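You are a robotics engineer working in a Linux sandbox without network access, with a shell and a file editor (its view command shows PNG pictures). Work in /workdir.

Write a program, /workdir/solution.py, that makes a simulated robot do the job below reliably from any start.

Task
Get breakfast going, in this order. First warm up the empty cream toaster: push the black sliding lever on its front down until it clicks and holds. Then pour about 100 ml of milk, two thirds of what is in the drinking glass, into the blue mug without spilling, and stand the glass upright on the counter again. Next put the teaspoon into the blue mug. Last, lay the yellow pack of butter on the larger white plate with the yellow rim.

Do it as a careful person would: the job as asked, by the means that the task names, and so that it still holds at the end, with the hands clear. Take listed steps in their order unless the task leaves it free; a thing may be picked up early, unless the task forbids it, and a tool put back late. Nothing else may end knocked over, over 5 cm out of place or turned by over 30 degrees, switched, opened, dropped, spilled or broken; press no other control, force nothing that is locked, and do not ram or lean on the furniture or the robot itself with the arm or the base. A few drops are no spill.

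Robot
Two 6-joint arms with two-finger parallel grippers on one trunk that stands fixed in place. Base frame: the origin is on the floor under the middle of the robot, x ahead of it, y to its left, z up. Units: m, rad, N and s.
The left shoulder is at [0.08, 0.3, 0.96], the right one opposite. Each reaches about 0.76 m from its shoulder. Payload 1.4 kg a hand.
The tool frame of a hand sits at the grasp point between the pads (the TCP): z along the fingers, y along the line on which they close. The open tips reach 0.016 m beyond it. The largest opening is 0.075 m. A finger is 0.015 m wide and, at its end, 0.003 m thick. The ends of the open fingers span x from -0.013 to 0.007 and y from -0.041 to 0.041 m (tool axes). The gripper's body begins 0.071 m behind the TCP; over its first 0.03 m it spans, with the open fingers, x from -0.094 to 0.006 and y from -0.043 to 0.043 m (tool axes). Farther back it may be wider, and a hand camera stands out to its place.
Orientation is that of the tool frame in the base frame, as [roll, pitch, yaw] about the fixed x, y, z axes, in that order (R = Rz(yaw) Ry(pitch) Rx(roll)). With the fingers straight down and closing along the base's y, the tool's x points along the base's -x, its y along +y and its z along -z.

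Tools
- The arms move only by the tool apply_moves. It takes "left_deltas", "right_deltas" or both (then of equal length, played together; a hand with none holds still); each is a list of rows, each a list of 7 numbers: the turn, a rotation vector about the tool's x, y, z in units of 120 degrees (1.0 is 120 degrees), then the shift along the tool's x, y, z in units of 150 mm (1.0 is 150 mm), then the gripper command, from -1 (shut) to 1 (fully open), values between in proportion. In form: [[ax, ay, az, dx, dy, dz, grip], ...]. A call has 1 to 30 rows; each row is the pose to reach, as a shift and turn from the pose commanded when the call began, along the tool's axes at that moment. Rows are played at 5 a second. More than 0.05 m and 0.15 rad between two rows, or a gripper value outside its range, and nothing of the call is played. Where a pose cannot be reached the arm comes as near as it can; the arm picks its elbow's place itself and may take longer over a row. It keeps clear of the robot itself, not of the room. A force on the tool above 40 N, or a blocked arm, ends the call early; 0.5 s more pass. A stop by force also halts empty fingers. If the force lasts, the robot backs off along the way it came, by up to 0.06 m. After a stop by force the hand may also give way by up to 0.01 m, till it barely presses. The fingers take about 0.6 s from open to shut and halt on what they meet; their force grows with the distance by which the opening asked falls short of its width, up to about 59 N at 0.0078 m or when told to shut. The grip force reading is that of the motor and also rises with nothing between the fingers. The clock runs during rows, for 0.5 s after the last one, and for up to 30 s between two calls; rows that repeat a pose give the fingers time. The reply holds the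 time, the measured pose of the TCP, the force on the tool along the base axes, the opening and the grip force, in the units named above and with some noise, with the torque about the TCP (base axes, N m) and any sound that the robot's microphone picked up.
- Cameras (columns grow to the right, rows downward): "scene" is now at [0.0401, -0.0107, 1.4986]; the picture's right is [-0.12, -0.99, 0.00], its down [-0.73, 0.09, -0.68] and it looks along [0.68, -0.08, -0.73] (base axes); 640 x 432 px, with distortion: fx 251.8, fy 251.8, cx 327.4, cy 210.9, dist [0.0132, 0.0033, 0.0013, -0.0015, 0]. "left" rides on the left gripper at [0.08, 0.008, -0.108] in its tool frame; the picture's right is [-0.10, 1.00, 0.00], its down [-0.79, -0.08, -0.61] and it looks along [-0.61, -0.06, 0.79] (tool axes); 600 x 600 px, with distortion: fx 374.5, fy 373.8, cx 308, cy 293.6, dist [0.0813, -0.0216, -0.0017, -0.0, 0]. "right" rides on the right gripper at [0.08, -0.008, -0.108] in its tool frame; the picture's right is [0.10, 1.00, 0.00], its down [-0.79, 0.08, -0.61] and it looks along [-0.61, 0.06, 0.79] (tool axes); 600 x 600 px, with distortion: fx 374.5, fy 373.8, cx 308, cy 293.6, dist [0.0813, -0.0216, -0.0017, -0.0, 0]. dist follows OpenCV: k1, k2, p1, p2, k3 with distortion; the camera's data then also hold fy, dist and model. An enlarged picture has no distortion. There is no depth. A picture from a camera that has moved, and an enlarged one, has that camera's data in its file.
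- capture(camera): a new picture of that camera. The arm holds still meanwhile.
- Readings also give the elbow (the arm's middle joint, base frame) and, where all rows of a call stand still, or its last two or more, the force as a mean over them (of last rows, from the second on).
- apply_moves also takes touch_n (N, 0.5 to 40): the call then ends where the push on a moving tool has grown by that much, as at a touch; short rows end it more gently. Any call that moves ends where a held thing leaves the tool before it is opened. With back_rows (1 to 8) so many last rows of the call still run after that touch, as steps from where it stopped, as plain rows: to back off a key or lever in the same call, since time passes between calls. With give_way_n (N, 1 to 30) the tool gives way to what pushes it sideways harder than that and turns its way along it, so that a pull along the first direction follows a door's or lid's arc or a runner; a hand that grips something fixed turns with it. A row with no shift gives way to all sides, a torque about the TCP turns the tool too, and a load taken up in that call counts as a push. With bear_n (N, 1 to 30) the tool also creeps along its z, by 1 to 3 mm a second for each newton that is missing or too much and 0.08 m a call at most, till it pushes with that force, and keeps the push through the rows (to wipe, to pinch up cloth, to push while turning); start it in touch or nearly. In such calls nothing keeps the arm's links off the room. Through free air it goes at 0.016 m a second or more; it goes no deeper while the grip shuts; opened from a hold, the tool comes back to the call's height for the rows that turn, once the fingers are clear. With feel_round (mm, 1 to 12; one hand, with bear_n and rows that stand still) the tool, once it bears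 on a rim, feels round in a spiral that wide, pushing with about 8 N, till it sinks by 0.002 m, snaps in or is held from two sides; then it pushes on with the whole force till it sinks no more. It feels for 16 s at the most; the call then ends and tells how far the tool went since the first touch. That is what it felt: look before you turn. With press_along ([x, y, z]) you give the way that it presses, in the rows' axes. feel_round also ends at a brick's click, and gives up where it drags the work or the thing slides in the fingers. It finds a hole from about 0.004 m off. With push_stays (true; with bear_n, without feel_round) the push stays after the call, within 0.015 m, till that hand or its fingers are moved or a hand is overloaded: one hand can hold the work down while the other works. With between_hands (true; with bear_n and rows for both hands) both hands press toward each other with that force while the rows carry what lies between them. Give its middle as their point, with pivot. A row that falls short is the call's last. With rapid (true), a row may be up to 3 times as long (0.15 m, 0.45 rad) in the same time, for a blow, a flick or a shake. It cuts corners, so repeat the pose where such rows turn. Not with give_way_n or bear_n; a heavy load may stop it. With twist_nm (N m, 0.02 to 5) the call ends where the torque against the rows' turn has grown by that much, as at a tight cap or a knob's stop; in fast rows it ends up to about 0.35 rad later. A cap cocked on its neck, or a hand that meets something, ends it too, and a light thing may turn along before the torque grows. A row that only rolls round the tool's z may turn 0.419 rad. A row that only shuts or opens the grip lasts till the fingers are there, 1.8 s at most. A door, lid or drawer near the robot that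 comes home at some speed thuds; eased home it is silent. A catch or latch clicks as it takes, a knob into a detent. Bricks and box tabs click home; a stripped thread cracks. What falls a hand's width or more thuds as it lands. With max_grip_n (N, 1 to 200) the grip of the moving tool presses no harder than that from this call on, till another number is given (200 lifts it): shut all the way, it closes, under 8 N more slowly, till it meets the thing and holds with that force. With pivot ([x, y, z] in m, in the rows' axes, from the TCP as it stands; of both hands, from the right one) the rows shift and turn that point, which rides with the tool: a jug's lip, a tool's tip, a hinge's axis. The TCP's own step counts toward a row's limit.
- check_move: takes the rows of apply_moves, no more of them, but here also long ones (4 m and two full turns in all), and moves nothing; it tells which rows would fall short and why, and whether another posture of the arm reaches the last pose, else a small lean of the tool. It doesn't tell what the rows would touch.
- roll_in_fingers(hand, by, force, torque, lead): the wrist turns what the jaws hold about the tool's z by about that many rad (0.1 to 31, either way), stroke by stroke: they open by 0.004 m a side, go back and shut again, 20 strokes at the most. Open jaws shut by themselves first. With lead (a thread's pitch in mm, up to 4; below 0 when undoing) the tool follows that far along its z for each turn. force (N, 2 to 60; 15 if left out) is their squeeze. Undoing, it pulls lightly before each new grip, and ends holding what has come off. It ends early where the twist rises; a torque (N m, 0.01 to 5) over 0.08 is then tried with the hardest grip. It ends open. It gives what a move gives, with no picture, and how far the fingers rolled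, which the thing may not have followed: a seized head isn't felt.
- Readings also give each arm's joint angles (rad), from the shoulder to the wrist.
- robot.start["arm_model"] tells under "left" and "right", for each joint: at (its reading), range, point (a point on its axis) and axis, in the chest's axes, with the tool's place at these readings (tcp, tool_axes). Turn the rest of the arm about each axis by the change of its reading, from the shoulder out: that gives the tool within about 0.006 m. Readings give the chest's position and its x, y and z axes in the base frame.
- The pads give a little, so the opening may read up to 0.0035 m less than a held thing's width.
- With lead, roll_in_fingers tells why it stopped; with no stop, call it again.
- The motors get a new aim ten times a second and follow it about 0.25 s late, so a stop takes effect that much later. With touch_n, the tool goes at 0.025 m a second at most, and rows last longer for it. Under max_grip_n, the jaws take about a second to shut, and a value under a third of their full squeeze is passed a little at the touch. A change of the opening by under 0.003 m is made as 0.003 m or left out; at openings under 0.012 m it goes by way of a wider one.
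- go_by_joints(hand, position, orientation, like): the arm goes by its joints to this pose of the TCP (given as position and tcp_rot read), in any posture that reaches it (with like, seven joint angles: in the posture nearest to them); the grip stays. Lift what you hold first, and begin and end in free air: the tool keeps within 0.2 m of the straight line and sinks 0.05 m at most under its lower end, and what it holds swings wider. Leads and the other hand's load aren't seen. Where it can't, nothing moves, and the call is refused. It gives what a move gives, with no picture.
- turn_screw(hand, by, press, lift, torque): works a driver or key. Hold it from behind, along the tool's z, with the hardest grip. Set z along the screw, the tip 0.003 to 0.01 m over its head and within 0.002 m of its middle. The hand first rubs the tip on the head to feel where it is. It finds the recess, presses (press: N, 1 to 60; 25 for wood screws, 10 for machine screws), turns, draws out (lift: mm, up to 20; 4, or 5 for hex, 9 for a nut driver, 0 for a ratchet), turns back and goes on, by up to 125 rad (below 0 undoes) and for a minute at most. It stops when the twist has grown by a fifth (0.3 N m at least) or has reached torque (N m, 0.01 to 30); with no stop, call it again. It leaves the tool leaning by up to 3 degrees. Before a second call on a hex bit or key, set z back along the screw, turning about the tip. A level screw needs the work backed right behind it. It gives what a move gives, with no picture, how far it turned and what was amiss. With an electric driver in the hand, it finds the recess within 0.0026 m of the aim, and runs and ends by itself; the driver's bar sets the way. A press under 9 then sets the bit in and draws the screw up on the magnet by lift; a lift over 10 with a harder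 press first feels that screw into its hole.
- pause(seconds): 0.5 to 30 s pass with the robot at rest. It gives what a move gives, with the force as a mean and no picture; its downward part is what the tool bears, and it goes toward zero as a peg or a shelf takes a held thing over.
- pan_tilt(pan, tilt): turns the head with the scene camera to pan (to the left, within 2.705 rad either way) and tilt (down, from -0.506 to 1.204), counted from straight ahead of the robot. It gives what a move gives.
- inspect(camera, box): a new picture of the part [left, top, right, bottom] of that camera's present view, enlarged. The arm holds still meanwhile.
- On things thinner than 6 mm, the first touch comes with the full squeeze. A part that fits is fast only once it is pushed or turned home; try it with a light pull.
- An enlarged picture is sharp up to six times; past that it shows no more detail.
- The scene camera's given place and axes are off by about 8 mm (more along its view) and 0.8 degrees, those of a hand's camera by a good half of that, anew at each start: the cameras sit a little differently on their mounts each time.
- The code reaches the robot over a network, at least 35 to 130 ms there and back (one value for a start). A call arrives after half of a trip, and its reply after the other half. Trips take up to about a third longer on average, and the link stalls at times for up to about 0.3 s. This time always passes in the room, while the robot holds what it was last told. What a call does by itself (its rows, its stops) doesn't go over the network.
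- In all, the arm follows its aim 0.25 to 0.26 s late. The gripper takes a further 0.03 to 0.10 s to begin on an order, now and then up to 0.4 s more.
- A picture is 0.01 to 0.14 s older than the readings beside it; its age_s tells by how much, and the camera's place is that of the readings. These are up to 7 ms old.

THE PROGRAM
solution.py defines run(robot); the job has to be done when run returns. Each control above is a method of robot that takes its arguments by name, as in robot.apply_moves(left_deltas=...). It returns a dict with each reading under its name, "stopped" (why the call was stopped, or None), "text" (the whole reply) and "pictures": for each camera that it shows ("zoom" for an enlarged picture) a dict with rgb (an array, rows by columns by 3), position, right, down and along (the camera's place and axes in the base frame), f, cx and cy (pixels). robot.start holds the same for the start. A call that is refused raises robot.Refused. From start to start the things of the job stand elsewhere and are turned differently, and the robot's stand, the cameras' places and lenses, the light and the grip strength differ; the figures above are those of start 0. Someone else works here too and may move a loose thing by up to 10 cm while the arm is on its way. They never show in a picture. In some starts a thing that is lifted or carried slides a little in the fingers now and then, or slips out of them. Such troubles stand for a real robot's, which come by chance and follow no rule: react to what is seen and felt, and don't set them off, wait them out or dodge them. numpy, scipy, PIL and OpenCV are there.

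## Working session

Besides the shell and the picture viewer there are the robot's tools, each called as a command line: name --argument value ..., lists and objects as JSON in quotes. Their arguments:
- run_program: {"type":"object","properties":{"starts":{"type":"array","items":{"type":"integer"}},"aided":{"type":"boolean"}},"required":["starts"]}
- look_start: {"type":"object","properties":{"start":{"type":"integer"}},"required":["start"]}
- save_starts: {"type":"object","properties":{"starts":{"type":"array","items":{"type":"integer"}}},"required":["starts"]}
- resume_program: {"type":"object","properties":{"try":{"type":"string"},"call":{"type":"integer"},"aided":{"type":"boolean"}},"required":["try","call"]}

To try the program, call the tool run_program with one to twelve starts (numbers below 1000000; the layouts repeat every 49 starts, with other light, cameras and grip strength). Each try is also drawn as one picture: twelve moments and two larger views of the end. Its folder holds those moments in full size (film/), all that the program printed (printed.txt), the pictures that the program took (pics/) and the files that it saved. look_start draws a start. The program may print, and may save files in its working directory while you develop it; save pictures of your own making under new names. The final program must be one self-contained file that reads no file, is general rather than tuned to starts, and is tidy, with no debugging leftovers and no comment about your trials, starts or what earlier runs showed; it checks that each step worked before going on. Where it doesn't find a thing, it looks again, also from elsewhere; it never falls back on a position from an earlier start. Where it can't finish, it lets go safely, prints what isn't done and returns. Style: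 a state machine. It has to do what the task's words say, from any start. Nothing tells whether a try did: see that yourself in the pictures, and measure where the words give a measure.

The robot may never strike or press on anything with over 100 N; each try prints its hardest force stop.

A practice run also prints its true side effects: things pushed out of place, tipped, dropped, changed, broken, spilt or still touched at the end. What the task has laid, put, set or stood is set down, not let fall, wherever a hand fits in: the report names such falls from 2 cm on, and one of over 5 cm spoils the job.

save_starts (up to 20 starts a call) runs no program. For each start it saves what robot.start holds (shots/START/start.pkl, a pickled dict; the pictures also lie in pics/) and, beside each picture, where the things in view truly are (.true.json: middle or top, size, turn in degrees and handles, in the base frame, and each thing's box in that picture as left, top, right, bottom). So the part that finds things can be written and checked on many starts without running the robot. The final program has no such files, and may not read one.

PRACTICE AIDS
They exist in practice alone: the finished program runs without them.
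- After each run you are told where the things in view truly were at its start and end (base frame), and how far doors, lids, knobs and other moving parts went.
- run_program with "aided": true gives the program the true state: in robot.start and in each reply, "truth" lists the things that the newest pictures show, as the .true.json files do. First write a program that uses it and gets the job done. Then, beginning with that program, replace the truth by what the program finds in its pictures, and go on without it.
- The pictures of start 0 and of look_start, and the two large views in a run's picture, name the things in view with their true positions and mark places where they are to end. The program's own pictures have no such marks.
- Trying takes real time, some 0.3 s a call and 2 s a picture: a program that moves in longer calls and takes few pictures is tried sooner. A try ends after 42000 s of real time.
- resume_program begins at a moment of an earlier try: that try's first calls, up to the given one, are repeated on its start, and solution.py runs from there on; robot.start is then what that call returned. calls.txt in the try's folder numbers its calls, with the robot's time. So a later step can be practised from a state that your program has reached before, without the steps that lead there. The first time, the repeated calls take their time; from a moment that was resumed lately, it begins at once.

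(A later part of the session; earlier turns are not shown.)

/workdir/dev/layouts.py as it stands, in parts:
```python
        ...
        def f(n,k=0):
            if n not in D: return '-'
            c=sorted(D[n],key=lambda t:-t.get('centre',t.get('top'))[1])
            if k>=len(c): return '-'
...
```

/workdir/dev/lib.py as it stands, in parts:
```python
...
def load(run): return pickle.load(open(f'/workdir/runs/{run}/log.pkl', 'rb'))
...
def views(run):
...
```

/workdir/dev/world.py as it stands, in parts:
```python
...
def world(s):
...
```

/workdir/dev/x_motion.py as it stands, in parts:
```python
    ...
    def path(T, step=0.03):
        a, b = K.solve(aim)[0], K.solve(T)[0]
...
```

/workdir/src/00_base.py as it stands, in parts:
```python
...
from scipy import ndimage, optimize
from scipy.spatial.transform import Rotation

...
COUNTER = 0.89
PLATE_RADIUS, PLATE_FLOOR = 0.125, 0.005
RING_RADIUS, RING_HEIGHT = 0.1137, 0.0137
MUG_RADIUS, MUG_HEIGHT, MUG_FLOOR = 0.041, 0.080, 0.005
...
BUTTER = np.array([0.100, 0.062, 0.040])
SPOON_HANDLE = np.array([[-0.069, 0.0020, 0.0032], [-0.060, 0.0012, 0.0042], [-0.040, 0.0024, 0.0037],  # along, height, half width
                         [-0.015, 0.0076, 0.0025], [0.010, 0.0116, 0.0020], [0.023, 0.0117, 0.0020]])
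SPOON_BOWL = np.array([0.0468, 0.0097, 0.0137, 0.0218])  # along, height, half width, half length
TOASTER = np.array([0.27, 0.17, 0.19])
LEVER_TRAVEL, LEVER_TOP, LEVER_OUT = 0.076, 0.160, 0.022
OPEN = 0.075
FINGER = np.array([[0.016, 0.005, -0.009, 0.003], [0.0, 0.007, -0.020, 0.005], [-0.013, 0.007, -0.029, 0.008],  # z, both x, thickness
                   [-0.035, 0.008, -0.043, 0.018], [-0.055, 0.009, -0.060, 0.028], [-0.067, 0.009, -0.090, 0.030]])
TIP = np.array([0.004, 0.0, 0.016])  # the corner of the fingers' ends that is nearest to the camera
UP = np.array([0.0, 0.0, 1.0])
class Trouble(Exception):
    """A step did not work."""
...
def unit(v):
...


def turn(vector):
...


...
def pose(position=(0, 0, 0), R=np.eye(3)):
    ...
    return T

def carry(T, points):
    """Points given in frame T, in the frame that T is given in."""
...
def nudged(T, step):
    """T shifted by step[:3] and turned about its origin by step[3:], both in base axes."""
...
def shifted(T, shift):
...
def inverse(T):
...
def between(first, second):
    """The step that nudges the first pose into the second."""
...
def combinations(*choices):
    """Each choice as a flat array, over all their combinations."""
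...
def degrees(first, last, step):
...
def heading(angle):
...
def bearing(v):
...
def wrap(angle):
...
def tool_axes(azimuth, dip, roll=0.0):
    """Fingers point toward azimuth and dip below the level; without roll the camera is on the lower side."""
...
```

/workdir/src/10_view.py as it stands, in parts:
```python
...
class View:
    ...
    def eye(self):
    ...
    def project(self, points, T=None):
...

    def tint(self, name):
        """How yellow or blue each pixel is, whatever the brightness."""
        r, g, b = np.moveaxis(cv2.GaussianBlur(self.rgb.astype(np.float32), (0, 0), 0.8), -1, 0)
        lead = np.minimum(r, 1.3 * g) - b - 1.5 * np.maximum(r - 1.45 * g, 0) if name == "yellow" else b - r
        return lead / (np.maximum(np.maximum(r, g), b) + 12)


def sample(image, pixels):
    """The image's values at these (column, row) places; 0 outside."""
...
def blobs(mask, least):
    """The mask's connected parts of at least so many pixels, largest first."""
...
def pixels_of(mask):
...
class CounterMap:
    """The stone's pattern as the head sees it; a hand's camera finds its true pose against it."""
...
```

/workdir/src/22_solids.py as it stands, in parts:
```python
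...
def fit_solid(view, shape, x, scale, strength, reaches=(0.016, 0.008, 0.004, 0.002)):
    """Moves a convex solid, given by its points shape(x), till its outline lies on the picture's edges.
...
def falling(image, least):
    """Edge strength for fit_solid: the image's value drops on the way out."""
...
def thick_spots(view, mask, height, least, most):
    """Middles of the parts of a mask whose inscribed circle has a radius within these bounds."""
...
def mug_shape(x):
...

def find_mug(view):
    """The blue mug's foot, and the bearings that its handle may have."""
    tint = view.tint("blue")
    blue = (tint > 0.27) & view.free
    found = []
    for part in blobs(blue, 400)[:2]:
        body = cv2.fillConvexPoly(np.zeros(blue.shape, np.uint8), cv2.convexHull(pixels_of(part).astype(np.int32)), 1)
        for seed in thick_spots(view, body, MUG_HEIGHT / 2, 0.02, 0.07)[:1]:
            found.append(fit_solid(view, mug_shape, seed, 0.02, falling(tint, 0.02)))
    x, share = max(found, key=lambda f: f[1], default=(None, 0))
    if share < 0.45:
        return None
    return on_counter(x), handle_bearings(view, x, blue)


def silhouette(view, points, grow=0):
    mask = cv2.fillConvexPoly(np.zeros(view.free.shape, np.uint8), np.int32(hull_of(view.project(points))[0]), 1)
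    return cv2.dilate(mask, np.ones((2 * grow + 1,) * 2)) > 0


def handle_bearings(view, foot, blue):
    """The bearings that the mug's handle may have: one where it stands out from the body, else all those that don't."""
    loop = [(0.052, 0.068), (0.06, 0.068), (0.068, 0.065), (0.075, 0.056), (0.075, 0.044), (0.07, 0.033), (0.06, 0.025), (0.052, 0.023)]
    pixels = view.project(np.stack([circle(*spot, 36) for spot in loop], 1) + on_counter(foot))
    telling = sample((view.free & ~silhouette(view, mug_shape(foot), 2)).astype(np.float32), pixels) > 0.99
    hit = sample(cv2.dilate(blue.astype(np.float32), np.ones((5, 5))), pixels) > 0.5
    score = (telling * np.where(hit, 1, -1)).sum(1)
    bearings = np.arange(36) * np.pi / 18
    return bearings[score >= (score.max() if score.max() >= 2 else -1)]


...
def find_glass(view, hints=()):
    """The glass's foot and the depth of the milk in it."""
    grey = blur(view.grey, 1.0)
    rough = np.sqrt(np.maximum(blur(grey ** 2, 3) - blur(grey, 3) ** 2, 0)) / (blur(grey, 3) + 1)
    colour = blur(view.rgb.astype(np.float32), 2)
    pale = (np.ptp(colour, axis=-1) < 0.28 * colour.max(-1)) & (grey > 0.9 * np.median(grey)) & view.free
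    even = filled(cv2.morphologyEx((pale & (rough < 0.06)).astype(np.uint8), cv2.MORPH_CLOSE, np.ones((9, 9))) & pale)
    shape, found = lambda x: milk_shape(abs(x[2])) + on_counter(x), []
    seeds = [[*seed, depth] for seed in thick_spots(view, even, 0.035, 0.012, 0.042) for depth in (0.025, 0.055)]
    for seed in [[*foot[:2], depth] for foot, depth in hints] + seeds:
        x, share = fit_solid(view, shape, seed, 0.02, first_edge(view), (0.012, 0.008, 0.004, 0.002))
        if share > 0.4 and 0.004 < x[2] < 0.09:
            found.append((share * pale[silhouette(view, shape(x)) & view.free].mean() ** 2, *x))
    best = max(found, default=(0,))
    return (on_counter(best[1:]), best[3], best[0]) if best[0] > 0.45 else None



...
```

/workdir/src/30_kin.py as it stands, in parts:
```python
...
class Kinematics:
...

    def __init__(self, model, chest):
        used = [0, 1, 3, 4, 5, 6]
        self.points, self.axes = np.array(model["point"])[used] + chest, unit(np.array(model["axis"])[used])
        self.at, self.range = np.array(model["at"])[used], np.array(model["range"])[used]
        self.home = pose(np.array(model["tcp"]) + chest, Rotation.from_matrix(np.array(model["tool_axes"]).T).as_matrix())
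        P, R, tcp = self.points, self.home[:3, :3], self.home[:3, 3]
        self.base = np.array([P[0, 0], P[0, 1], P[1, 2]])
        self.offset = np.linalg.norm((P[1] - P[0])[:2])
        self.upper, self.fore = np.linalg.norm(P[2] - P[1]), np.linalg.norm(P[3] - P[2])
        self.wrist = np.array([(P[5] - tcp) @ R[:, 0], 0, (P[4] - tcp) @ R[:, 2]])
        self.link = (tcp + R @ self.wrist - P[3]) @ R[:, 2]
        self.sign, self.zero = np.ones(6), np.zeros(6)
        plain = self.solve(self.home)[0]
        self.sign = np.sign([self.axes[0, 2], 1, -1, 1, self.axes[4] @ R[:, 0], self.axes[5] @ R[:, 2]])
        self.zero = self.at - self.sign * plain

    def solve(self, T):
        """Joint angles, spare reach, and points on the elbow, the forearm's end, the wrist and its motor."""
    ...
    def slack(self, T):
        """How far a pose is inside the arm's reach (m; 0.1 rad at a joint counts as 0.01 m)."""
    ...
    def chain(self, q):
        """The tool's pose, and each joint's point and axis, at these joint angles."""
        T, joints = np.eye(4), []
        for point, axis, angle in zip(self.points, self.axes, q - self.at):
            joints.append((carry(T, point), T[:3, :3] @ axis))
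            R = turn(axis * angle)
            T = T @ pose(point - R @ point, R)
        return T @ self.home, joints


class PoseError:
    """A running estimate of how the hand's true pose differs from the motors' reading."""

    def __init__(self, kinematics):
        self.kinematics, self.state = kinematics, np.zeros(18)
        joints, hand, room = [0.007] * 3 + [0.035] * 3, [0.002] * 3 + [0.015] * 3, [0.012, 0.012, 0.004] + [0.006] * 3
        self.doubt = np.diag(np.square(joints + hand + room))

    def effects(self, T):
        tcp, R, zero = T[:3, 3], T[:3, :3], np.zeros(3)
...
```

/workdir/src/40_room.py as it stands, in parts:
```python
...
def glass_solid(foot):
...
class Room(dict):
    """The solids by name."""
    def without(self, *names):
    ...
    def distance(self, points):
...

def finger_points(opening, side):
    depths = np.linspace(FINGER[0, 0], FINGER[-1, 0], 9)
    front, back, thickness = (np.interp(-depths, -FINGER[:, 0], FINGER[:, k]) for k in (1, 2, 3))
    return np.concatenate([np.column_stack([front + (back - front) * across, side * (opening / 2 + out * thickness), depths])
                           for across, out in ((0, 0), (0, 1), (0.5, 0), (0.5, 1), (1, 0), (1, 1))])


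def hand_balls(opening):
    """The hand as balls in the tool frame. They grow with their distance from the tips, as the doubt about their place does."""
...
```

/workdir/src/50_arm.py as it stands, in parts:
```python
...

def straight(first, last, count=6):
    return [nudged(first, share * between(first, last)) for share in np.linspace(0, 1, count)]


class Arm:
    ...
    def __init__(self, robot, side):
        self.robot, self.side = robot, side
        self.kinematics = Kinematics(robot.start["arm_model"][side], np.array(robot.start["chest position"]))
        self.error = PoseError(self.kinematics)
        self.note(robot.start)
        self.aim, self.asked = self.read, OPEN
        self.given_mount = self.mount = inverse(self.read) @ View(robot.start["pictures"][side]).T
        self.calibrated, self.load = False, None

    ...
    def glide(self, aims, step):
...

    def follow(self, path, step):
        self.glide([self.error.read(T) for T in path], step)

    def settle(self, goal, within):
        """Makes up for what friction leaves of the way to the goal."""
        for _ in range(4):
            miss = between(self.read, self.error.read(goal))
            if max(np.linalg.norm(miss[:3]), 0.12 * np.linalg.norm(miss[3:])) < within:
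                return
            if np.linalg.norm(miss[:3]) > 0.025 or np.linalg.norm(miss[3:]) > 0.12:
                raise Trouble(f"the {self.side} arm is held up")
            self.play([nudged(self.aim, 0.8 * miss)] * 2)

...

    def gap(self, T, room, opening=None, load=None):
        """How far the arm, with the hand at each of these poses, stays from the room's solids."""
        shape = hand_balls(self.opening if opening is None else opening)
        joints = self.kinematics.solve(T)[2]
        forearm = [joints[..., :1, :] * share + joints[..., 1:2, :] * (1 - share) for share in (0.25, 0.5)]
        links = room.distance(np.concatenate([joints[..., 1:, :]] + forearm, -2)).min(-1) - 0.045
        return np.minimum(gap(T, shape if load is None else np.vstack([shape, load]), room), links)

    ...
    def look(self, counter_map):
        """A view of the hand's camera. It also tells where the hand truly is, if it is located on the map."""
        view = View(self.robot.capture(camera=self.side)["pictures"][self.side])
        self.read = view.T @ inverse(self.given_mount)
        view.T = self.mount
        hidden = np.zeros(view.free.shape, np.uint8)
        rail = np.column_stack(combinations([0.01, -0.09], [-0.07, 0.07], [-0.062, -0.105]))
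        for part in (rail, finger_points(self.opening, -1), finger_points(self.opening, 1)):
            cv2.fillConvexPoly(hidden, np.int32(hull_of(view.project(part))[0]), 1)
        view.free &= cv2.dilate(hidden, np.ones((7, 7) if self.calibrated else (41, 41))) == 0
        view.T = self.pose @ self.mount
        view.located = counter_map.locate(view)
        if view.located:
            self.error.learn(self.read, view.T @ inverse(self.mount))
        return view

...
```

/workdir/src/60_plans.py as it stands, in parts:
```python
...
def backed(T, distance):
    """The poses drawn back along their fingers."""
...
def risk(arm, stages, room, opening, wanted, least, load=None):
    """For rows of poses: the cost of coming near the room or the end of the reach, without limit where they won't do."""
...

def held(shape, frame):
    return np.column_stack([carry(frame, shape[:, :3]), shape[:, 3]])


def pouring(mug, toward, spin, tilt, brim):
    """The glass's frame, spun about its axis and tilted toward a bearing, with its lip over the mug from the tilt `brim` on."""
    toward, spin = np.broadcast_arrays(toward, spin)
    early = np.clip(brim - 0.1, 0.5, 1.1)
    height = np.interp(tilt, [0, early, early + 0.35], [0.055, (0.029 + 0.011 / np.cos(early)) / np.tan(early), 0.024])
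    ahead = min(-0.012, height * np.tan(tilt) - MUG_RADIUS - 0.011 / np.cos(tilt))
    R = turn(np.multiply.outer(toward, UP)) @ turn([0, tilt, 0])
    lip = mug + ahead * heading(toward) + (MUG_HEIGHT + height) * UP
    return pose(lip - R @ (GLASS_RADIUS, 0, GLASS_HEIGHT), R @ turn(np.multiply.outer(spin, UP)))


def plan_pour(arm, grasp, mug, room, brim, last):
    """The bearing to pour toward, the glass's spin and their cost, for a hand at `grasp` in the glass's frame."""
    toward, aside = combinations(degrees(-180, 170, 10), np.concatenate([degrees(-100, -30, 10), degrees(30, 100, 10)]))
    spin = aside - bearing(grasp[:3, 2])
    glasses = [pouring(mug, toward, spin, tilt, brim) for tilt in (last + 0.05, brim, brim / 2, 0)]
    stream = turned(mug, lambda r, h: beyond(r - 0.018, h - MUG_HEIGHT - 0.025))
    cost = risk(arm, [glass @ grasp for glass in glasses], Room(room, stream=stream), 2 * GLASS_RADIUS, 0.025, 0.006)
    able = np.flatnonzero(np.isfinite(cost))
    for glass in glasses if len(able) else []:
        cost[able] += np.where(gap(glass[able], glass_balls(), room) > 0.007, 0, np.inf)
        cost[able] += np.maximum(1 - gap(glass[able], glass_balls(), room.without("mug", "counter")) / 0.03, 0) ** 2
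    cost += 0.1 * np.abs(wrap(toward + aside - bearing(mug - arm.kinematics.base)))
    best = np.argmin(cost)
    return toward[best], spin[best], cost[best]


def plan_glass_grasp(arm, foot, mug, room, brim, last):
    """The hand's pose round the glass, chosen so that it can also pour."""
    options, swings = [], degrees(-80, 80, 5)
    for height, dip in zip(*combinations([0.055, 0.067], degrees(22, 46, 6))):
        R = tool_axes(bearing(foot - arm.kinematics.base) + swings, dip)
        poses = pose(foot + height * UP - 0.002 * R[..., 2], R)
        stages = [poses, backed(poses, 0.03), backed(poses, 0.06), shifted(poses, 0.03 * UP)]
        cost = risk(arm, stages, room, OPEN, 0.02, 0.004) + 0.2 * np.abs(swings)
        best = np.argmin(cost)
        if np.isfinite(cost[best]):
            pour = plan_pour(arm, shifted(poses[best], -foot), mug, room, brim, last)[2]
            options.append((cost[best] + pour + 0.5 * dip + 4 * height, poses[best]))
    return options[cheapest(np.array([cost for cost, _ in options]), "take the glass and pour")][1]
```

```bash
cd /workdir; python3 - <<'E'
p='/workdir/src/30_kin.py'; s=open(p).read()
s=s.replace('''    def __init__(self, model, chest):
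        used''','''    STIFFNESS = np.array([80, 80, 80, 11, 11, 11])  # N m / rad

    def __init__(self, model, chest):
        used''')
s=s.replace('''        return T @ self.home, joints

''','''        return T @ self.home, joints

    def bent(self, T, by):
        """The pose after the joints have turned by so much."""
        q = self.solve(T)[0]
        return nudged(T, between(self.chain(q)[0], self.chain(q + by)[0]))

    def give(self, T, point, force):
        """How far the soft joints give to a force at a point of the tool."""
        return np.array([np.cross(axis, carry(T, point) - hinge) @ force for hinge, axis in self.chain(self.solve(T)[0])[1]]) / self.STIFFNESS

''')
open(p,'w').write(s)

p='/workdir/src/10_view.py'; s=open(p).read()
s=s.replace('''    def tint(self, name):''','''    def silhouette(self, points, grow=0):
        """The pixels that a convex solid covers."""
        points = points[(points - self.eye) @ self.T[:3, 2] > 0.005]
        mask = np.zeros(self.free.shape, np.uint8)
        if len(points) > 2:
            cv2.fillConvexPoly(mask, cv2.convexHull(np.int32(self.project(points).clip(-2e4, 2e4))), 1)
        return cv2.dilate(mask, np.ones((2 * grow + 1,) * 2)) > 0

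    def hide(self, parts, grow):
        for part in parts:
            self.free &= ~self.silhouette(part, grow)

    def tint(self, name):''')
open(p,'w').write(s)

p='/workdir/src/22_solids.py'; s=open(p).read()
a=s.index("def silhouette"); b=s.index("def handle_bearings"); s=s[:a]+s[b:]
s=s.replace("~silhouette(view, mug_shape(foot), 2)","~view.silhouette(mug_shape(foot), 2)").replace("pale[silhouette(view, shape(x))","pale[view.silhouette(shape(x))")
a=s.index("def find_mug"); b=s.index("    x, share = max(found, key=lambda f: f[1], default=(None, 0))\n    if share < 0.45")
s=s[:a]+'''def find_mug(view, hints=()):
    """The blue mug's foot, and the bearings that its handle may have."""
    tint = view.tint("blue")
    blue = (tint > 0.27) & view.free
    seeds = [foot[:2] for foot in hints]
    for part in blobs(blue, 400)[:2]:
        body = cv2.fillConvexPoly(np.zeros(blue.shape, np.uint8), cv2.convexHull(pixels_of(part).astype(np.int32)), 1)
        seeds += thick_spots(view, body, MUG_HEIGHT / 2, 0.02, 0.07)[:1]
    found = [fit_solid(view, mug_shape, seed, 0.02, falling(tint, 0.02)) for seed in seeds]
    found = [(x, share) for x, share in found if share and blue[view.silhouette(mug_shape(x)) & view.free].mean() > 0.3]
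'''+s[b:]
open(p,'w').write(s)

p='/workdir/src/50_arm.py'; s=open(p).read()
s=s.replace("self.calibrated, self.load = False, None","self.calibrated, self.load = False, None")
s=s.replace('''    def follow(self, path, step):
        self.glide([self.error.read(T) for T in path], step)
''','''    def command(self, T, bearing_load=True):
        """What to ask for so that the hand, sagging under its load, comes to this pose."""
        read = self.error.read(T)
        if self.load is None or not bearing_load:
            return read
        return self.kinematics.bent(read, self.kinematics.give(read, carry(self.load.frame, self.load.middle), self.load.weight * UP))

    def follow(self, path, step):
        self.glide([self.command(T) for T in path], step)

    def urged(self, goal, share=1.0):
        """The present command, with what the joints lack of the goal added to it."""
        now, wanted = self.kinematics.solve(np.array([self.read, self.error.read(goal)]))[0]
        return self.kinematics.bent(self.aim, share * (wanted - now))
''')
s=s.replace("self.play([nudged(self.aim, 0.8 * miss)] * 2)","self.play([self.urged(goal, 0.8)] * 2)")
s=s.replace('''def straight(first''','''class Load:
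    """A held thing: its frame in the tool frame, its shape as balls in its own frame, its weight (N) and where that acts."""

    def __init__(self, name, frame, shape, weight, middle):
        self.name, self.frame, self.shape, self.weight, self.middle = name, frame, shape, weight, np.array(middle, float)

    @property
    def balls(self):
        return carried(self.frame, self.shape)


def straight(first''')
s=s.replace('''    def gap(self, T, room, opening=None, load=None):''','''    def parts(self):
        """The arm as convex parts, each a set of points."""
        corners = np.column_stack(combinations(*[[-1, 1]] * 3))
        hand = [finger_points(self.opening, -1), finger_points(self.opening, 1), RAIL,
                corners * (0.03, 0.03, 0.05) + (-0.044, 0, -0.15), corners * (0.06, 0.014, 0.012) + (0.045, 0, -0.12)]
        joints = [self.kinematics.base, *self.kinematics.solve(self.pose)[2]]
        return [carry(self.pose, part) for part in hand] + [np.vstack([0.04 * corners + a, 0.04 * corners + b]) for a, b in zip(joints, joints[1:])]

    def solid(self, T, opening):
        """The hand and the wrist at a pose, as a solid for the other arm to keep clear of."""
        shape = np.vstack([carried(T, hand_balls(opening)), balls(self.kinematics.solve(T)[2][1:], 0.045)])
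        return lambda p: (distance.cdist(p.reshape(-1, 3), shape[:, :3]) - shape[:, 3]).min(1).reshape(p.shape[:-1]) - 0.003

    def gap(self, T, room, opening=None, load=None):''')
s=s.replace("np.vstack([shape, load]), room), links)","np.vstack([shape, load.balls]), room), links)")
a=s.index("        hidden = np.zeros(view.free.shape"); b=s.index("        view.T = self.pose @ self.mount")
s=s[:a]+"        view.hide([RAIL, finger_points(self.opening, -1), finger_points(self.opening, 1)], 3 if self.calibrated else 20)\n"+s[b:]
open(p,'w').write(s)

p='/workdir/src/00_base.py'; s=open(p).read()
s=s.replace("from scipy.spatial.transform","from scipy.spatial import distance\nfrom scipy.spatial.transform")
s=s.replace("TIP = np","RAIL = np.array([[x, y, z] for x in (0.01, -0.094) for y in (-0.07, 0.07) for z in (-0.062, -0.105)])\nTIP = np")
s=s.replace("PLATE_RADIUS, PLATE_FLOOR = 0.125, 0.005","PLATE_RADIUS, PLATE_FLOOR = 0.125, 0.007")
open(p,'w').write(s)

p='/workdir/src/40_room.py'; s=open(p).read()
s=s.replace('''def finger_points''','''def carried(T, shape):
    return np.column_stack([carry(T, shape[:, :3]), shape[:, 3]])


def finger_points''')
open(p,'w').write(s)

p='/workdir/src/60_plans.py'; s=open(p).read()
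a=s.index("def held("); b=s.index("def pouring"); s=s[:a]+s[b:]
s=s.replace('''def plan_pour(arm, grasp, mug, room, brim, last):
    """The bearing to pour toward, the glass's spin and their cost, for a hand at `grasp` in the glass's frame."""''','''def plan_pour(arm, grasp, start, mug, room, brim, last):
    """The bearing to pour toward, the glass's spin and their cost, for a hand at `grasp` in the glass's frame that comes from `start`."""''')
s=s.replace("    cost += 0.1 * np.abs(wrap(toward + aside - bearing(mug - arm.kinematics.base)))\n","    cost += 0.1 * np.abs(wrap(toward + aside - bearing(start[:3, 2]))) + 0.7 * np.linalg.norm((glasses[-1] @ grasp - start)[:, :3, 3], axis=1)\n")
s=s.replace("shifted(poses[best], -foot), mug,","shifted(poses[best], -foot), poses[best], mug,")
s+='''

def pinches(frame, pitches, leans, skews):
    """Tool axes that close across a lying thing's length: pitched along it, leaning across it and skewed to it."""
    pitch, lean, skew, flip = combinations(pitches, leans, skews, [0, np.pi])
    about = lambda axis, angle: turn(np.outer(angle, np.eye(3)[axis]))
    return frame[:3, :3] @ about(2, skew) @ about(0, lean) @ about(1, pitch) @ about(2, flip) @ tool_axes(0, np.pi / 2), pitch, lean, skew


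def lowered(R, point, opening, floor):
    """Poses whose fingertips are just over the floor's height, with their pads round a point."""
    ends = np.vstack([finger_points(opening, side)[::9] for side in (-1, 1)])
    poses = pose(point - R @ (-0.002, 0, 0.008), R)
    poses[:, :3, 3] += R[..., 2] * ((floor - carry(poses, ends)[..., 2].min(1)) / np.minimum(R[:, 2, 2], -0.1))[:, None]
    return poses


def plan_spoon_grasp(arm, spoon, room):
    """The hand's pose round the neck of the lying spoon, and its cost."""
    R, pitch, lean, skew = pinches(spoon, degrees(-55, 55, 5), degrees(-30, 30, 5), degrees(-20, 20, 10))
    poses = lowered(R, carry(spoon, (0, 0, 0.01)), PINCH, spoon[2, 3] + 0.0015)
    cost = 0.3 * pitch ** 2 + 3 * lean ** 2 + 3 * skew ** 2
    room = Room(room, counter=lambda p: p[..., 2] - COUNTER + 0.015).without("spoon", *["plate"] * bool(spoon[2, 3] > COUNTER))
    cost += risk(arm, [poses, backed(poses, 0.025)], room, PINCH, 0.015, 0.002) + risk(arm, [backed(poses, 0.05)], room, OPEN, 0.015, 0.002)
    best = np.argmin(cost)
    return poses[best], cost[best]


def spoon_balls():
    along = np.linspace(-0.066, 0.02, 8)
    handle = np.column_stack([along, np.zeros(8), np.interp(along, SPOON_HANDLE[:, 0], SPOON_HANDLE[:, 1])])
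    return np.vstack([balls(handle, 0.002), balls([[x, y, 0.008] for x in (0.038, 0.06) for y in (-0.005, 0.005)], 0.008)])


def plan_dip(arm, spoon, mug, room):
    """For a spoon with this frame in the hand: the hand's poses over the mug and with the bowl at its floor, and their cost."""
    swings, dips, rolls = combinations(degrees(-60, 60, 15), degrees(15, 80, 5), degrees(-100, 100, 20))
    R = tool_axes(bearing(mug - arm.kinematics.base) + swings, dips, rolls)
    axis = R @ spoon[:3, 0]
    steep = np.arcsin(-axis[:, 2])
    tips = mug + (MUG_FLOOR + 0.006) * UP + axis * (1, 1, 0) * 0.03 / np.maximum(-axis[:, 2:], 0.5)
    inside, over = (pose(tip - R @ carry(spoon, SPOON_TIP), R) for tip in (tips, mug + (MUG_HEIGHT + 0.02) * UP))
    cost = np.where(steep > 0.93, 2 * (steep - 1.08) ** 2 + 0.2 * np.abs(swings) + 0.2 * np.abs(rolls), np.inf)
    able = np.flatnonzero(steep > 0.93)
    cost[able] += risk(arm, [inside[able], over[able], backed(inside[able], 0.04)], room, PINCH, 0.02, 0.004)
    best = np.argmin(cost)
    return over[best], inside[best], cost[best]


def spoon_holds(along, angles):
    """Frames of the spoon in a hand that holds its faces at a place along it, the bowl so far turned from the fingers toward the camera."""
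    middle = (along, 0, np.interp(along, SPOON_HANDLE[:, 0], SPOON_HANDLE[:, 1]))
    lengthwise = [np.array([[0, side, 0], [0, 0, side], [1, 0, 0]]) for side in (1, -1)]
    return [pose((-0.002, 0, 0.003), turn([0, angle, 0]) @ R) @ pose(-np.array(middle)) for angle in angles for R in lengthwise]


def sight_of_stone(arm, poses, counter_map):
    """The share of the hand camera's view that shows the stone from near enough to locate it."""
    rays = np.column_stack(combinations(np.linspace(-0.7, 0.7, 7), np.linspace(-0.7, -0.1, 5), [1.0]))
    cameras = poses @ arm.mount
    rays = unit(rays) @ np.swapaxes(cameras[:, :3, :3], 1, 2)
    spots = cameras[:, None, :3, 3] + rays * (COUNTER - cameras[:, None, 2:3, 3]) / np.minimum(rays[..., 2:], -0.01)
    cells = (spots[..., 1::-1] - counter_map.grid.low[::-1]) / counter_map.grid.cell
    return (sample(counter_map.stony.astype(np.float32), cells) * (rays[..., 2] < -0.22)).mean(1)


def plan_pass(giver, taker, holds, plate, room, counter_map):
    """The giver's pose, and the spoon's frame in the taker's hand, for handing the spoon over low above the plate."""
    swings, dips, rolls = combinations(degrees(-50, 70, 10), degrees(0, 70, 10), degrees(-110, 110, 10))
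    R = tool_axes(bearing(plate - taker.kinematics.base) - np.sign(taker.kinematics.base[1]) * swings, dips, rolls)
    own, options = giver.solid(giver.pose, 0), []
    for hold, price in holds:
        relative = giver.load.frame @ inverse(hold)
        apart = gap(giver.pose @ np.array([backed(relative, back) for back in (0, 0.025, 0.05)]), hand_balls(2 * PINCH), Room(hand=own)).min()
        if apart < 0.003:
            continue
        for back, side, height in zip(*combinations([0.02, 0.06, 0.1], [-0.04, 0, 0.04], [0.07, 0.1, 0.13])):
            takes = pose(plate + (-back, side, height) - R @ hold[:3, 3], R)
            gives = takes @ inverse(relative)
            able = np.flatnonzero((taker.kinematics.slack(takes) > 0.015) & (giver.kinematics.slack(gives) > 0.015))
            cost = price + 3 * (back + abs(side)) + 4 * height + max(1 - apart / 0.012, 0) + 0.15 * np.abs(swings[able])
            options += [(value, gives[k], takes[k], hold) for value, k in zip(cost, able)]
    if not options:
        raise Trouble("the hands cannot meet")
    cost, gives, takes, holds = (np.array(column) for column in zip(*options))
    for arm, poses in ((giver, gives), (taker, takes)):
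        cost += np.maximum(1 - sight_of_stone(arm, poses, counter_map) / 0.3, 0)
    for batch in np.array_split(np.argsort(cost), len(cost) // 300 + 1):
        total = cost[batch] + risk(giver, [gives[batch], backed(gives[batch], 0.04)], room, PINCH, 0.025, 0.01, giver.load)
        total += risk(taker, [takes[batch], backed(takes[batch], 0.05)], room, 2 * PINCH, 0.025, 0.01)
        if np.isfinite(total).any():
            return gives[batch[total.argmin()]], holds[batch[total.argmin()]]
    raise Trouble("the hands have no room to meet")


def butter_balls():
    return balls(np.column_stack(combinations(np.linspace(-0.5, 0.5, 5), np.linspace(-0.5, 0.5, 3), [0, 1])) * BUTTER, 0)


def plan_laying(arm, butter, plate, room):
    """For butter with this frame in the hand: the hand's pose that lays it on the plate, and its cost."""
    yaw, short, tilt = combinations(degrees(-180, 170, 10), [0, 0.015, 0.03], degrees(0, 18, 6))
    away = heading(bearing(plate - arm.kinematics.base))
    frames = pose(plate - np.outer(short, away), turn(np.outer(tilt, np.cross(away, UP))) @ turn(np.outer(yaw, UP)))
    frames[:, 2, 3] -= gap(frames, butter_balls(), Room(plate=room["plate"]))
    poses = frames @ inverse(butter)
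    lenient = Room(room, plate=lambda p: room["plate"](p) + 0.015, counter=lambda p: room["counter"](p) + 0.01)
    cost = risk(arm, [poses, shifted(poses, 0.025 * UP), backed(poses, 0.04)], lenient, OPEN, 0.02, 0.008)
    cost += 12 * short + 8 * tilt ** 2 + 0.1 * np.abs(wrap(bearing(poses[:, :3, 2]) - bearing(away)))
    best = np.argmin(cost)
    return poses[best], cost[best]


def plan_butter_grasp(arm, butter, plate, room):
    """The hand's pose round the lying butter from which it can also lay it on the plate, and its cost."""
    R, pitch, lean, skew = pinches(butter, degrees(-55, 55, 5), degrees(-20, 20, 4), degrees(-12, 12, 6))
    poses = lowered(R, carry(butter, (0, 0, 0.02)), OPEN, butter[2, 3] + 0.006)
    corners = carry(inverse(poses) @ butter, np.column_stack(combinations(np.linspace(-0.05, 0.05, 21), [-0.031, 0.031], np.linspace(0, 0.04, 9))))
    near = (corners[..., 2] < 0.018) & (corners[..., 0] < 0.01) & (corners[..., 0] > 0.66 * corners[..., 2] - 0.023)
    low, high = np.where(near, corners[..., 1], 1).min(1), np.where(near, corners[..., 1], -1).max(1)
    poses[:, :3, 3] += R[..., 1] * ((low + high) / 2)[:, None]
    play = (OPEN - high + low) / 2
    cost = np.where((play > 0.002) & (play < 0.01), 0.3 * pitch ** 2 + 200 * (0.0065 - play) + 2 * lean ** 2, np.inf)
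    room = room.without("butter")
    lenient = Room(room, counter=lambda p: room["counter"](p) + 0.015).without("spoon", *["plate"] * bool(butter[2, 3] > COUNTER))
    able = np.flatnonzero(np.isfinite(cost))
    cost[able] += risk(arm, [poses[able], backed(poses[able], 0.04), shifted(poses[able], 0.03 * UP)], lenient, OPEN, 0.018, 0.003)
    best = (None, np.inf)
    for k in np.argsort(cost)[:150]:
        if cost[k] < best[1]:
            square = pose(butter[:3, 3], R[k] @ tool_axes(0, np.pi / 2).T @ turn([0, 0, 0]))
            total = cost[k] + plan_laying(arm, inverse(poses[k]) @ butter, plate, room)[1]
            best = min(best, (poses[k], total), key=lambda option: option[1])
    return best
'''
s=s.replace("            square = pose(butter[:3, 3], R[k] @ tool_axes(0, np.pi / 2).T @ turn([0, 0, 0]))\n","")
open(p,'w').write(s)
p='/workdir/src/00_base.py'; s=open(p).read()
s=s.replace("OPEN = 0.075","OPEN, PINCH = 0.075, 0.024").replace("TOASTER = np","SPOON_TIP = np.array([0.0686, 0.0, 0.0097])\nTOASTER = np")
open(p,'w').write(s)
E
cat > /tmp/t10.py <<'E'
import sys; sys.path.insert(0,'/workdir/dev')
from world import *
L=views('0'); M=CounterMap([e['view'] for e in L[:4]])
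ang=lambda T:'az %.0f dip %.0f'%(np.degrees(bearing(T[:3,2])),np.degrees(np.arcsin(-T[2,2])))
for s in range(40):
    w=world(s); t0=time.time(); o=[]; w.room['glass']=glass_solid(w.glass)
    G,c=plan_spoon_grasp(w.left,w.spoon,w.room); f=inverse(G)@w.spoon
    o.append('S %s lean %.0f c %.2f'%(ang(G),np.degrees(np.arcsin(abs(G[2,1]))),c))
    room=w.room.without('spoon')
    w.left.load=Load('spoon',f,spoon_balls(),0.2,(0,0,0))
    holds=[(h,plan_dip(w.right,h,w.mug,room)[2]) for h in spoon_holds(-0.05,degrees(0,45,15))]
    try:
        g,h=plan_pass(w.left,w.right,[x for x in holds if np.isfinite(x[1])],w.plate,room,M); t=g@f@inverse(h)
        over,ins,c=plan_dip(w.right,h,w.mug,room)
        o.append('| give %s take %s at %s th %.0f see %.1f %.1f | dip %s c %.2f'%(ang(g),ang(t),((g@f)[:3,3]-w.plate).round(2),np.degrees(np.arcsin(h[0,0])),sight_of_stone(w.left,g[None],M)[0],sight_of_stone(w.right,t[None],M)[0],ang(ins),c))
    except Trouble as e: o.append(str(e))
    t1=time.time(); w.left.load=None
    B,c=plan_butter_grasp(w.left,w.butter,w.plate,room)
    if B is None: o.append('| B none')
    else:
        P,c2=plan_laying(w.left,inverse(B)@w.butter,w.plate,room.without('butter')); F=P@inverse(B)@w.butter
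        o.append('| B %s lean %.0f c %.1f lay off %.0f tilt %.0f'%(ang(B),np.degrees(np.arcsin(abs(B[2,1]))),c,1000*np.hypot(*(F[:2,3]-w.plate[:2])),np.degrees(np.arccos(min(1,F[2,2])))))
    print(s,*o,'%.1f+%.1fs'%(t1-t0,time.time()-t1))
E
python3 /tmp/t10.py
```

```text
0 S az 30 dip 79 lean 5 c 0.03 | give az -91 dip 35 take az 58 dip 40 at [-0.06 -0.04  0.07] th 0 see 0.3 0.3 | dip az -4 dip 55 c 0.11 | B az 20 dip 45 lean 0 c 0.2 lay off 0 tilt 0 0.9+0.1s
1 S az 12 dip 79 lean 5 c 0.03 | give az -89 dip 36 take az 18 dip 40 at [-0.1 -0.   0.1] th 15 see 0.4 0.3 | dip az -15 dip 45 c 0.00 | B az 30 dip 45 lean 0 c 0.2 lay off 0 tilt 0 0.9+0.1s
2 S az -52 dip 75 lean 0 c 0.02 | give az -73 dip 27 take az 48 dip 30 at [-0.06 -0.04  0.13] th 45 see 0.3 0.2 | dip az -11 dip 15 c 0.00 | B az -52 dip 45 lean 0 c 0.2 lay off 0 tilt 0 1.0+0.1s
3 S az 28 dip 79 lean 5 c 0.03 the hands cannot meet | B az 31 dip 45 lean 0 c 0.2 lay off 0 tilt 0 0.3+0.1s
4 S az -6 dip 75 lean 0 c 0.02 | give az -68 dip 27 take az 54 dip 30 at [-0.02 -0.04  0.13] th 45 see 0.3 0.3 | dip az -11 dip 15 c 0.00 | B az 8 dip 40 lean 0 c 0.2 lay off 0 tilt 0 1.0+0.1s
5 S az -16 dip 80 lean 10 c 0.09 | give az -78 dip 46 take az 58 dip 40 at [-0.1  -0.04  0.1 ] th 30 see 0.3 0.3 | dip az -8 dip 30 c 0.00 | B az 3 dip 45 lean 0 c 0.2 lay off 0 tilt 0 1.0+0.2s
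6 S az -5 dip 75 lean 0 c 0.02 | give az -89 dip 53 take az 68 dip 20 at [-0.1   0.04  0.07] th 15 see 0.3 0.2 | dip az -9 dip 45 c 0.00 | B az -68 dip 44 lean 8 c 0.7 lay off 0 tilt 0 0.9+0.3s
7 S az -15 dip 65 lean 0 c 0.06 | give az -80 dip 42 take az 22 dip 50 at [-0.1  0.   0.1] th 15 see 0.4 0.3 | dip az -2 dip 40 c 0.11 | B az 38 dip 40 lean 0 c 0.5 lay off 0 tilt 6 0.7+0.2s
8 S az 23 dip 75 lean 0 c 0.02 | give az -93 dip 35 take az 46 dip 30 at [-0.06 -0.04  0.07] th 15 see 0.2 0.3 | dip az -18 dip 45 c 0.00 | B az -63 dip 45 lean 0 c 0.2 lay off 0 tilt 0 1.0+0.2s
9 S az 3 dip 70 lean 0 c 0.04 | give az -81 dip 37 take az 24 dip 50 at [-0.02  0.04  0.1 ] th 15 see 0.4 0.3 | dip az -20 dip 45 c 0.00 | B az 62 dip 40 lean 0 c 0.2 lay off 0 tilt 0 0.8+0.2s
10 S az 15 dip 65 lean 0 c 0.06 | give az -82 dip 40 take az 52 dip 10 at [-0.1  -0.04  0.07] th 15 see 0.3 0.2 | dip az -17 dip 45 c 0.00 | B az 14 dip 40 lean 0 c 0.5 lay off 0 tilt 6 0.8+0.2s
11 S az 23 dip 75 lean 0 c 0.02 | give az -90 dip 31 take az 44 dip 30 at [-0.06 -0.04  0.07] th 0 see 0.3 0.3 | dip az -19 dip 60 c 0.01 | B az 68 dip 40 lean 8 c 0.7 lay off 0 tilt 0 1.0+0.3s
12 S az -35 dip 75 lean 0 c 0.02 | give az -75 dip 31 take az 58 dip 30 at [-0.1  -0.04  0.07] th 0 see 0.2 0.3 | dip az -3 dip 55 c 0.11 | B az -7 dip 45 lean 0 c 0.2 lay off 0 tilt 0 0.9+0.1s
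13 S az 19 dip 75 lean 0 c 0.02 | give az -71 dip 31 take az 32 dip 50 at [-0.06  0.    0.1 ] th 0 see 0.3 0.3 | dip az 13 dip 60 c 0.00 | B az 46 dip 50 lean 0 c 0.2 lay off 0 tilt 0 0.9+0.1s
14 S az -44 dip 65 lean 5 c 0.09 | give az -75 dip 31 take az 10 dip 40 at [-0.1   0.04  0.1 ] th 15 see 0.4 0.4 | dip az 3 dip 45 c 0.00 | B az 77 dip 42 lean 20 c 1.1 lay off 0 tilt 0 0.8+0.4s
15 S az 6 dip 75 lean 0 c 0.02 | give az -68 dip 27 take az 54 dip 30 at [-0.02 -0.04  0.13] th 45 see 0.3 0.3 | dip az -17 dip 15 c 0.00 | B az -71 dip 49 lean 12 c 1.2 lay off 0 tilt 6 0.9+1.0s
16 S az -20 dip 65 lean 0 c 0.06 | give az -71 dip 35 take az 16 dip 40 at [-0.06  0.    0.1 ] th 15 see 0.3 0.2 | dip az 3 dip 40 c 0.11 | B az -28 dip 45 lean 0 c 0.3 lay off 0 tilt 6 0.7+0.1s
17 S az -40 dip 70 lean 0 c 0.04 | give az -92 dip 36 take az 82 dip 40 at [-0.1   0.04  0.07] th 45 see 0.2 0.3 | dip az -11 dip 15 c 0.00 | B az -10 dip 50 lean 0 c 0.2 lay off 0 tilt 0 0.9+0.2s
18 S az 61 dip 80 lean 0 c 0.01 | give az -92 dip 27 take az 62 dip 50 at [-0.06  0.    0.07] th 15 see 0.3 0.3 | dip az 12 dip 45 c 0.00 | B az -36 dip 50 lean 0 c 0.2 lay off 0 tilt 0 0.9+0.1s
19 S az -6 dip 65 lean 0 c 0.06 | give az -75 dip 28 take az 6 dip 40 at [-0.1 -0.   0.1] th 15 see 0.3 0.2 | dip az -10 dip 45 c 0.00 | B az -22 dip 45 lean 0 c 0.3 lay off 0 tilt 6 0.8+0.1s
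20 S az 22 dip 75 lean 0 c 0.02 | give az -75 dip 31 take az 58 dip 30 at [-0.1  -0.04  0.07] th 0 see 0.2 0.3 | dip az -3 dip 60 c 0.00 | B az -8 dip 45 lean 0 c 0.2 lay off 0 tilt 0 1.0+0.1s
21 S az -52 dip 65 lean 5 c 0.08 | give az -74 dip 55 take az 38 dip 40 at [-0.1   0.04  0.07] th 45 see 0.4 0.3 | dip az -15 dip 15 c 0.00 | B az -21 dip 45 lean 0 c 0.2 lay off 0 tilt 0 0.8+0.1s
22 S az -58 dip 75 lean 0 c 0.03 | give az -87 dip 24 take az 8 dip 50 at [-0.06  0.    0.1 ] th 0 see 0.4 0.3 | dip az -10 dip 60 c 0.00 | B az -39 dip 45 lean 0 c 0.2 lay off 0 tilt 0 0.9+0.1s
23 S az 27 dip 74 lean 5 c 0.04 | give az -83 dip 36 take az 18 dip 40 at [-0.1  -0.    0.07] th 0 see 0.3 0.3 | dip az -15 dip 60 c 0.00 | B az 70 dip 40 lean 4 c 0.5 lay off 0 tilt 0 0.9+0.2s
24 S az -18 dip 80 lean 10 c 0.09 | give az -58 dip 40 take az 50 dip 30 at [-0.06 -0.    0.1 ] th 45 see 0.2 0.2 | dip az 36 dip 20 c 0.11 | B none 0.9+0.0s
25 S az -70 dip 80 lean 0 c 0.01 | give az -92 dip 27 take az 62 dip 50 at [-0.06 -0.    0.07] th 15 see 0.3 0.3 | dip az -11 dip 45 c 0.00 | B az 3 dip 50 lean 4 c 0.4 lay off 0 tilt 0 0.9+0.1s
26 S az -13 dip 75 lean 0 c 0.02 | give az -75 dip 31 take az 58 dip 30 at [-0.1  -0.04  0.07] th 0 see 0.2 0.3 | dip az -10 dip 60 c 0.00 | B az -2 dip 45 lean 0 c 0.2 lay off 0 tilt 0 1.0+0.2s
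27 S az -41 dip 75 lean 0 c 0.04 | give az -71 dip 31 take az 32 dip 50 at [-0.06 -0.    0.1 ] th 0 see 0.3 0.3 | dip az -10 dip 60 c 0.00 | B az -19 dip 50 lean 0 c 0.2 lay off 0 tilt 0 0.9+0.2s
28 S az 19 dip 75 lean 0 c 0.02 | give az -91 dip 37 take az 52 dip 30 at [-0.1   0.04  0.07] th 0 see 0.3 0.3 | dip az -6 dip 60 c 0.00 | B az 83 dip 59 lean 8 c 0.7 lay off 0 tilt 6 1.0+0.7s
29 S az -18 dip 70 lean 0 c 0.04 | give az -75 dip 27 take az 62 dip 30 at [-0.1   0.04  0.07] th 0 see 0.2 0.3 | dip az -7 dip 60 c 0.00 | B az -30 dip 50 lean 0 c 0.2 lay off 0 tilt 0 0.9+0.1s
30 S az -16 dip 65 lean 0 c 0.06 | give az -82 dip 42 take az 20 dip 50 at [-0.1  0.   0.1] th 15 see 0.3 0.2 | dip az -6 dip 45 c 0.00 | B az 70 dip 40 lean 0 c 0.2 lay off 0 tilt 0 0.8+0.1s
31 S az 31 dip 65 lean 5 c 0.08 | give az -84 dip 47 take az 38 dip 50 at [-0.1  -0.    0.07] th 30 see 0.4 0.3 | dip az -13 dip 30 c 0.00 | B az -61 dip 49 lean 12 c 0.8 lay off 0 tilt 0 0.9+0.3s
32 S az 34 dip 75 lean 0 c 0.02 | give az -78 dip 27 take az 48 dip 30 at [-0.02 -0.04  0.13] th 30 see 0.3 0.2 | dip az -6 dip 30 c 0.00 | B az 53 dip 58 lean 20 c 1.1 lay off 0 tilt 6 0.9+0.4s
33 S az -26 dip 75 lean 0 c 0.02 | give az -95 dip 34 take az 28 dip 60 at [-0.1 -0.   0.1] th 15 see 0.3 0.4 | dip az -4 dip 45 c 0.00 | B az -62 dip 49 lean 12 c 0.9 lay off 0 tilt 0 0.8+0.3s
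34 S az -3 dip 60 lean 0 c 0.08 | give az -59 dip 25 take az 66 dip 20 at [-0.06 -0.04  0.13] th 45 see 0.3 0.1 | dip az -16 dip 15 c 0.00 | B az -22 dip 45 lean 0 c 0.3 lay off 0 tilt 6 0.8+0.1s
35 S az 8 dip 70 lean 0 c 0.04 | give az -76 dip 43 take az 24 dip 40 at [-0.06  0.    0.1 ] th 0 see 0.4 0.3 | dip az -7 dip 60 c 0.00 | B az -72 dip 49 lean 12 c 0.9 lay off 0 tilt 6 0.8+0.4s
36 S az -68 dip 65 lean 5 c 0.09 | give az -93 dip 24 take az 72 dip 40 at [-0.1  0.   0.1] th 0 see 0.3 0.3 | dip az -4 dip 60 c 0.00 | B az -23 dip 50 lean 0 c 0.2 lay off 0 tilt 0 0.9+0.1s
37 S az -4 dip 65 lean 5 c 0.08 | give az -75 dip 31 take az 10 dip 40 at [-0.1   0.04  0.1 ] th 15 see 0.3 0.4 | dip az -1 dip 45 c 0.00 | B az -41 dip 40 lean 0 c 0.2 lay off 0 tilt 0 0.9+0.1s
38 S az -31 dip 70 lean 0 c 0.04 | give az -83 dip 28 take az 8 dip 50 at [-0.06  0.    0.1 ] th 0 see 0.3 0.3 | dip az -18 dip 60 c 0.01 | B az -14 dip 45 lean 0 c 0.2 lay off 0 tilt 0 0.9+0.1s
39 S az 20 dip 69 lean 5 c 0.06 | give az -69 dip 26 take az 68 dip 30 at [-0.02  0.    0.13] th 15 see 0.2 0.2 | dip az -17 dip 45 c 0.00 | B az 25 dip 45 lean 0 c 0.2 lay off 0 tilt 0 0.9+0.1s
```

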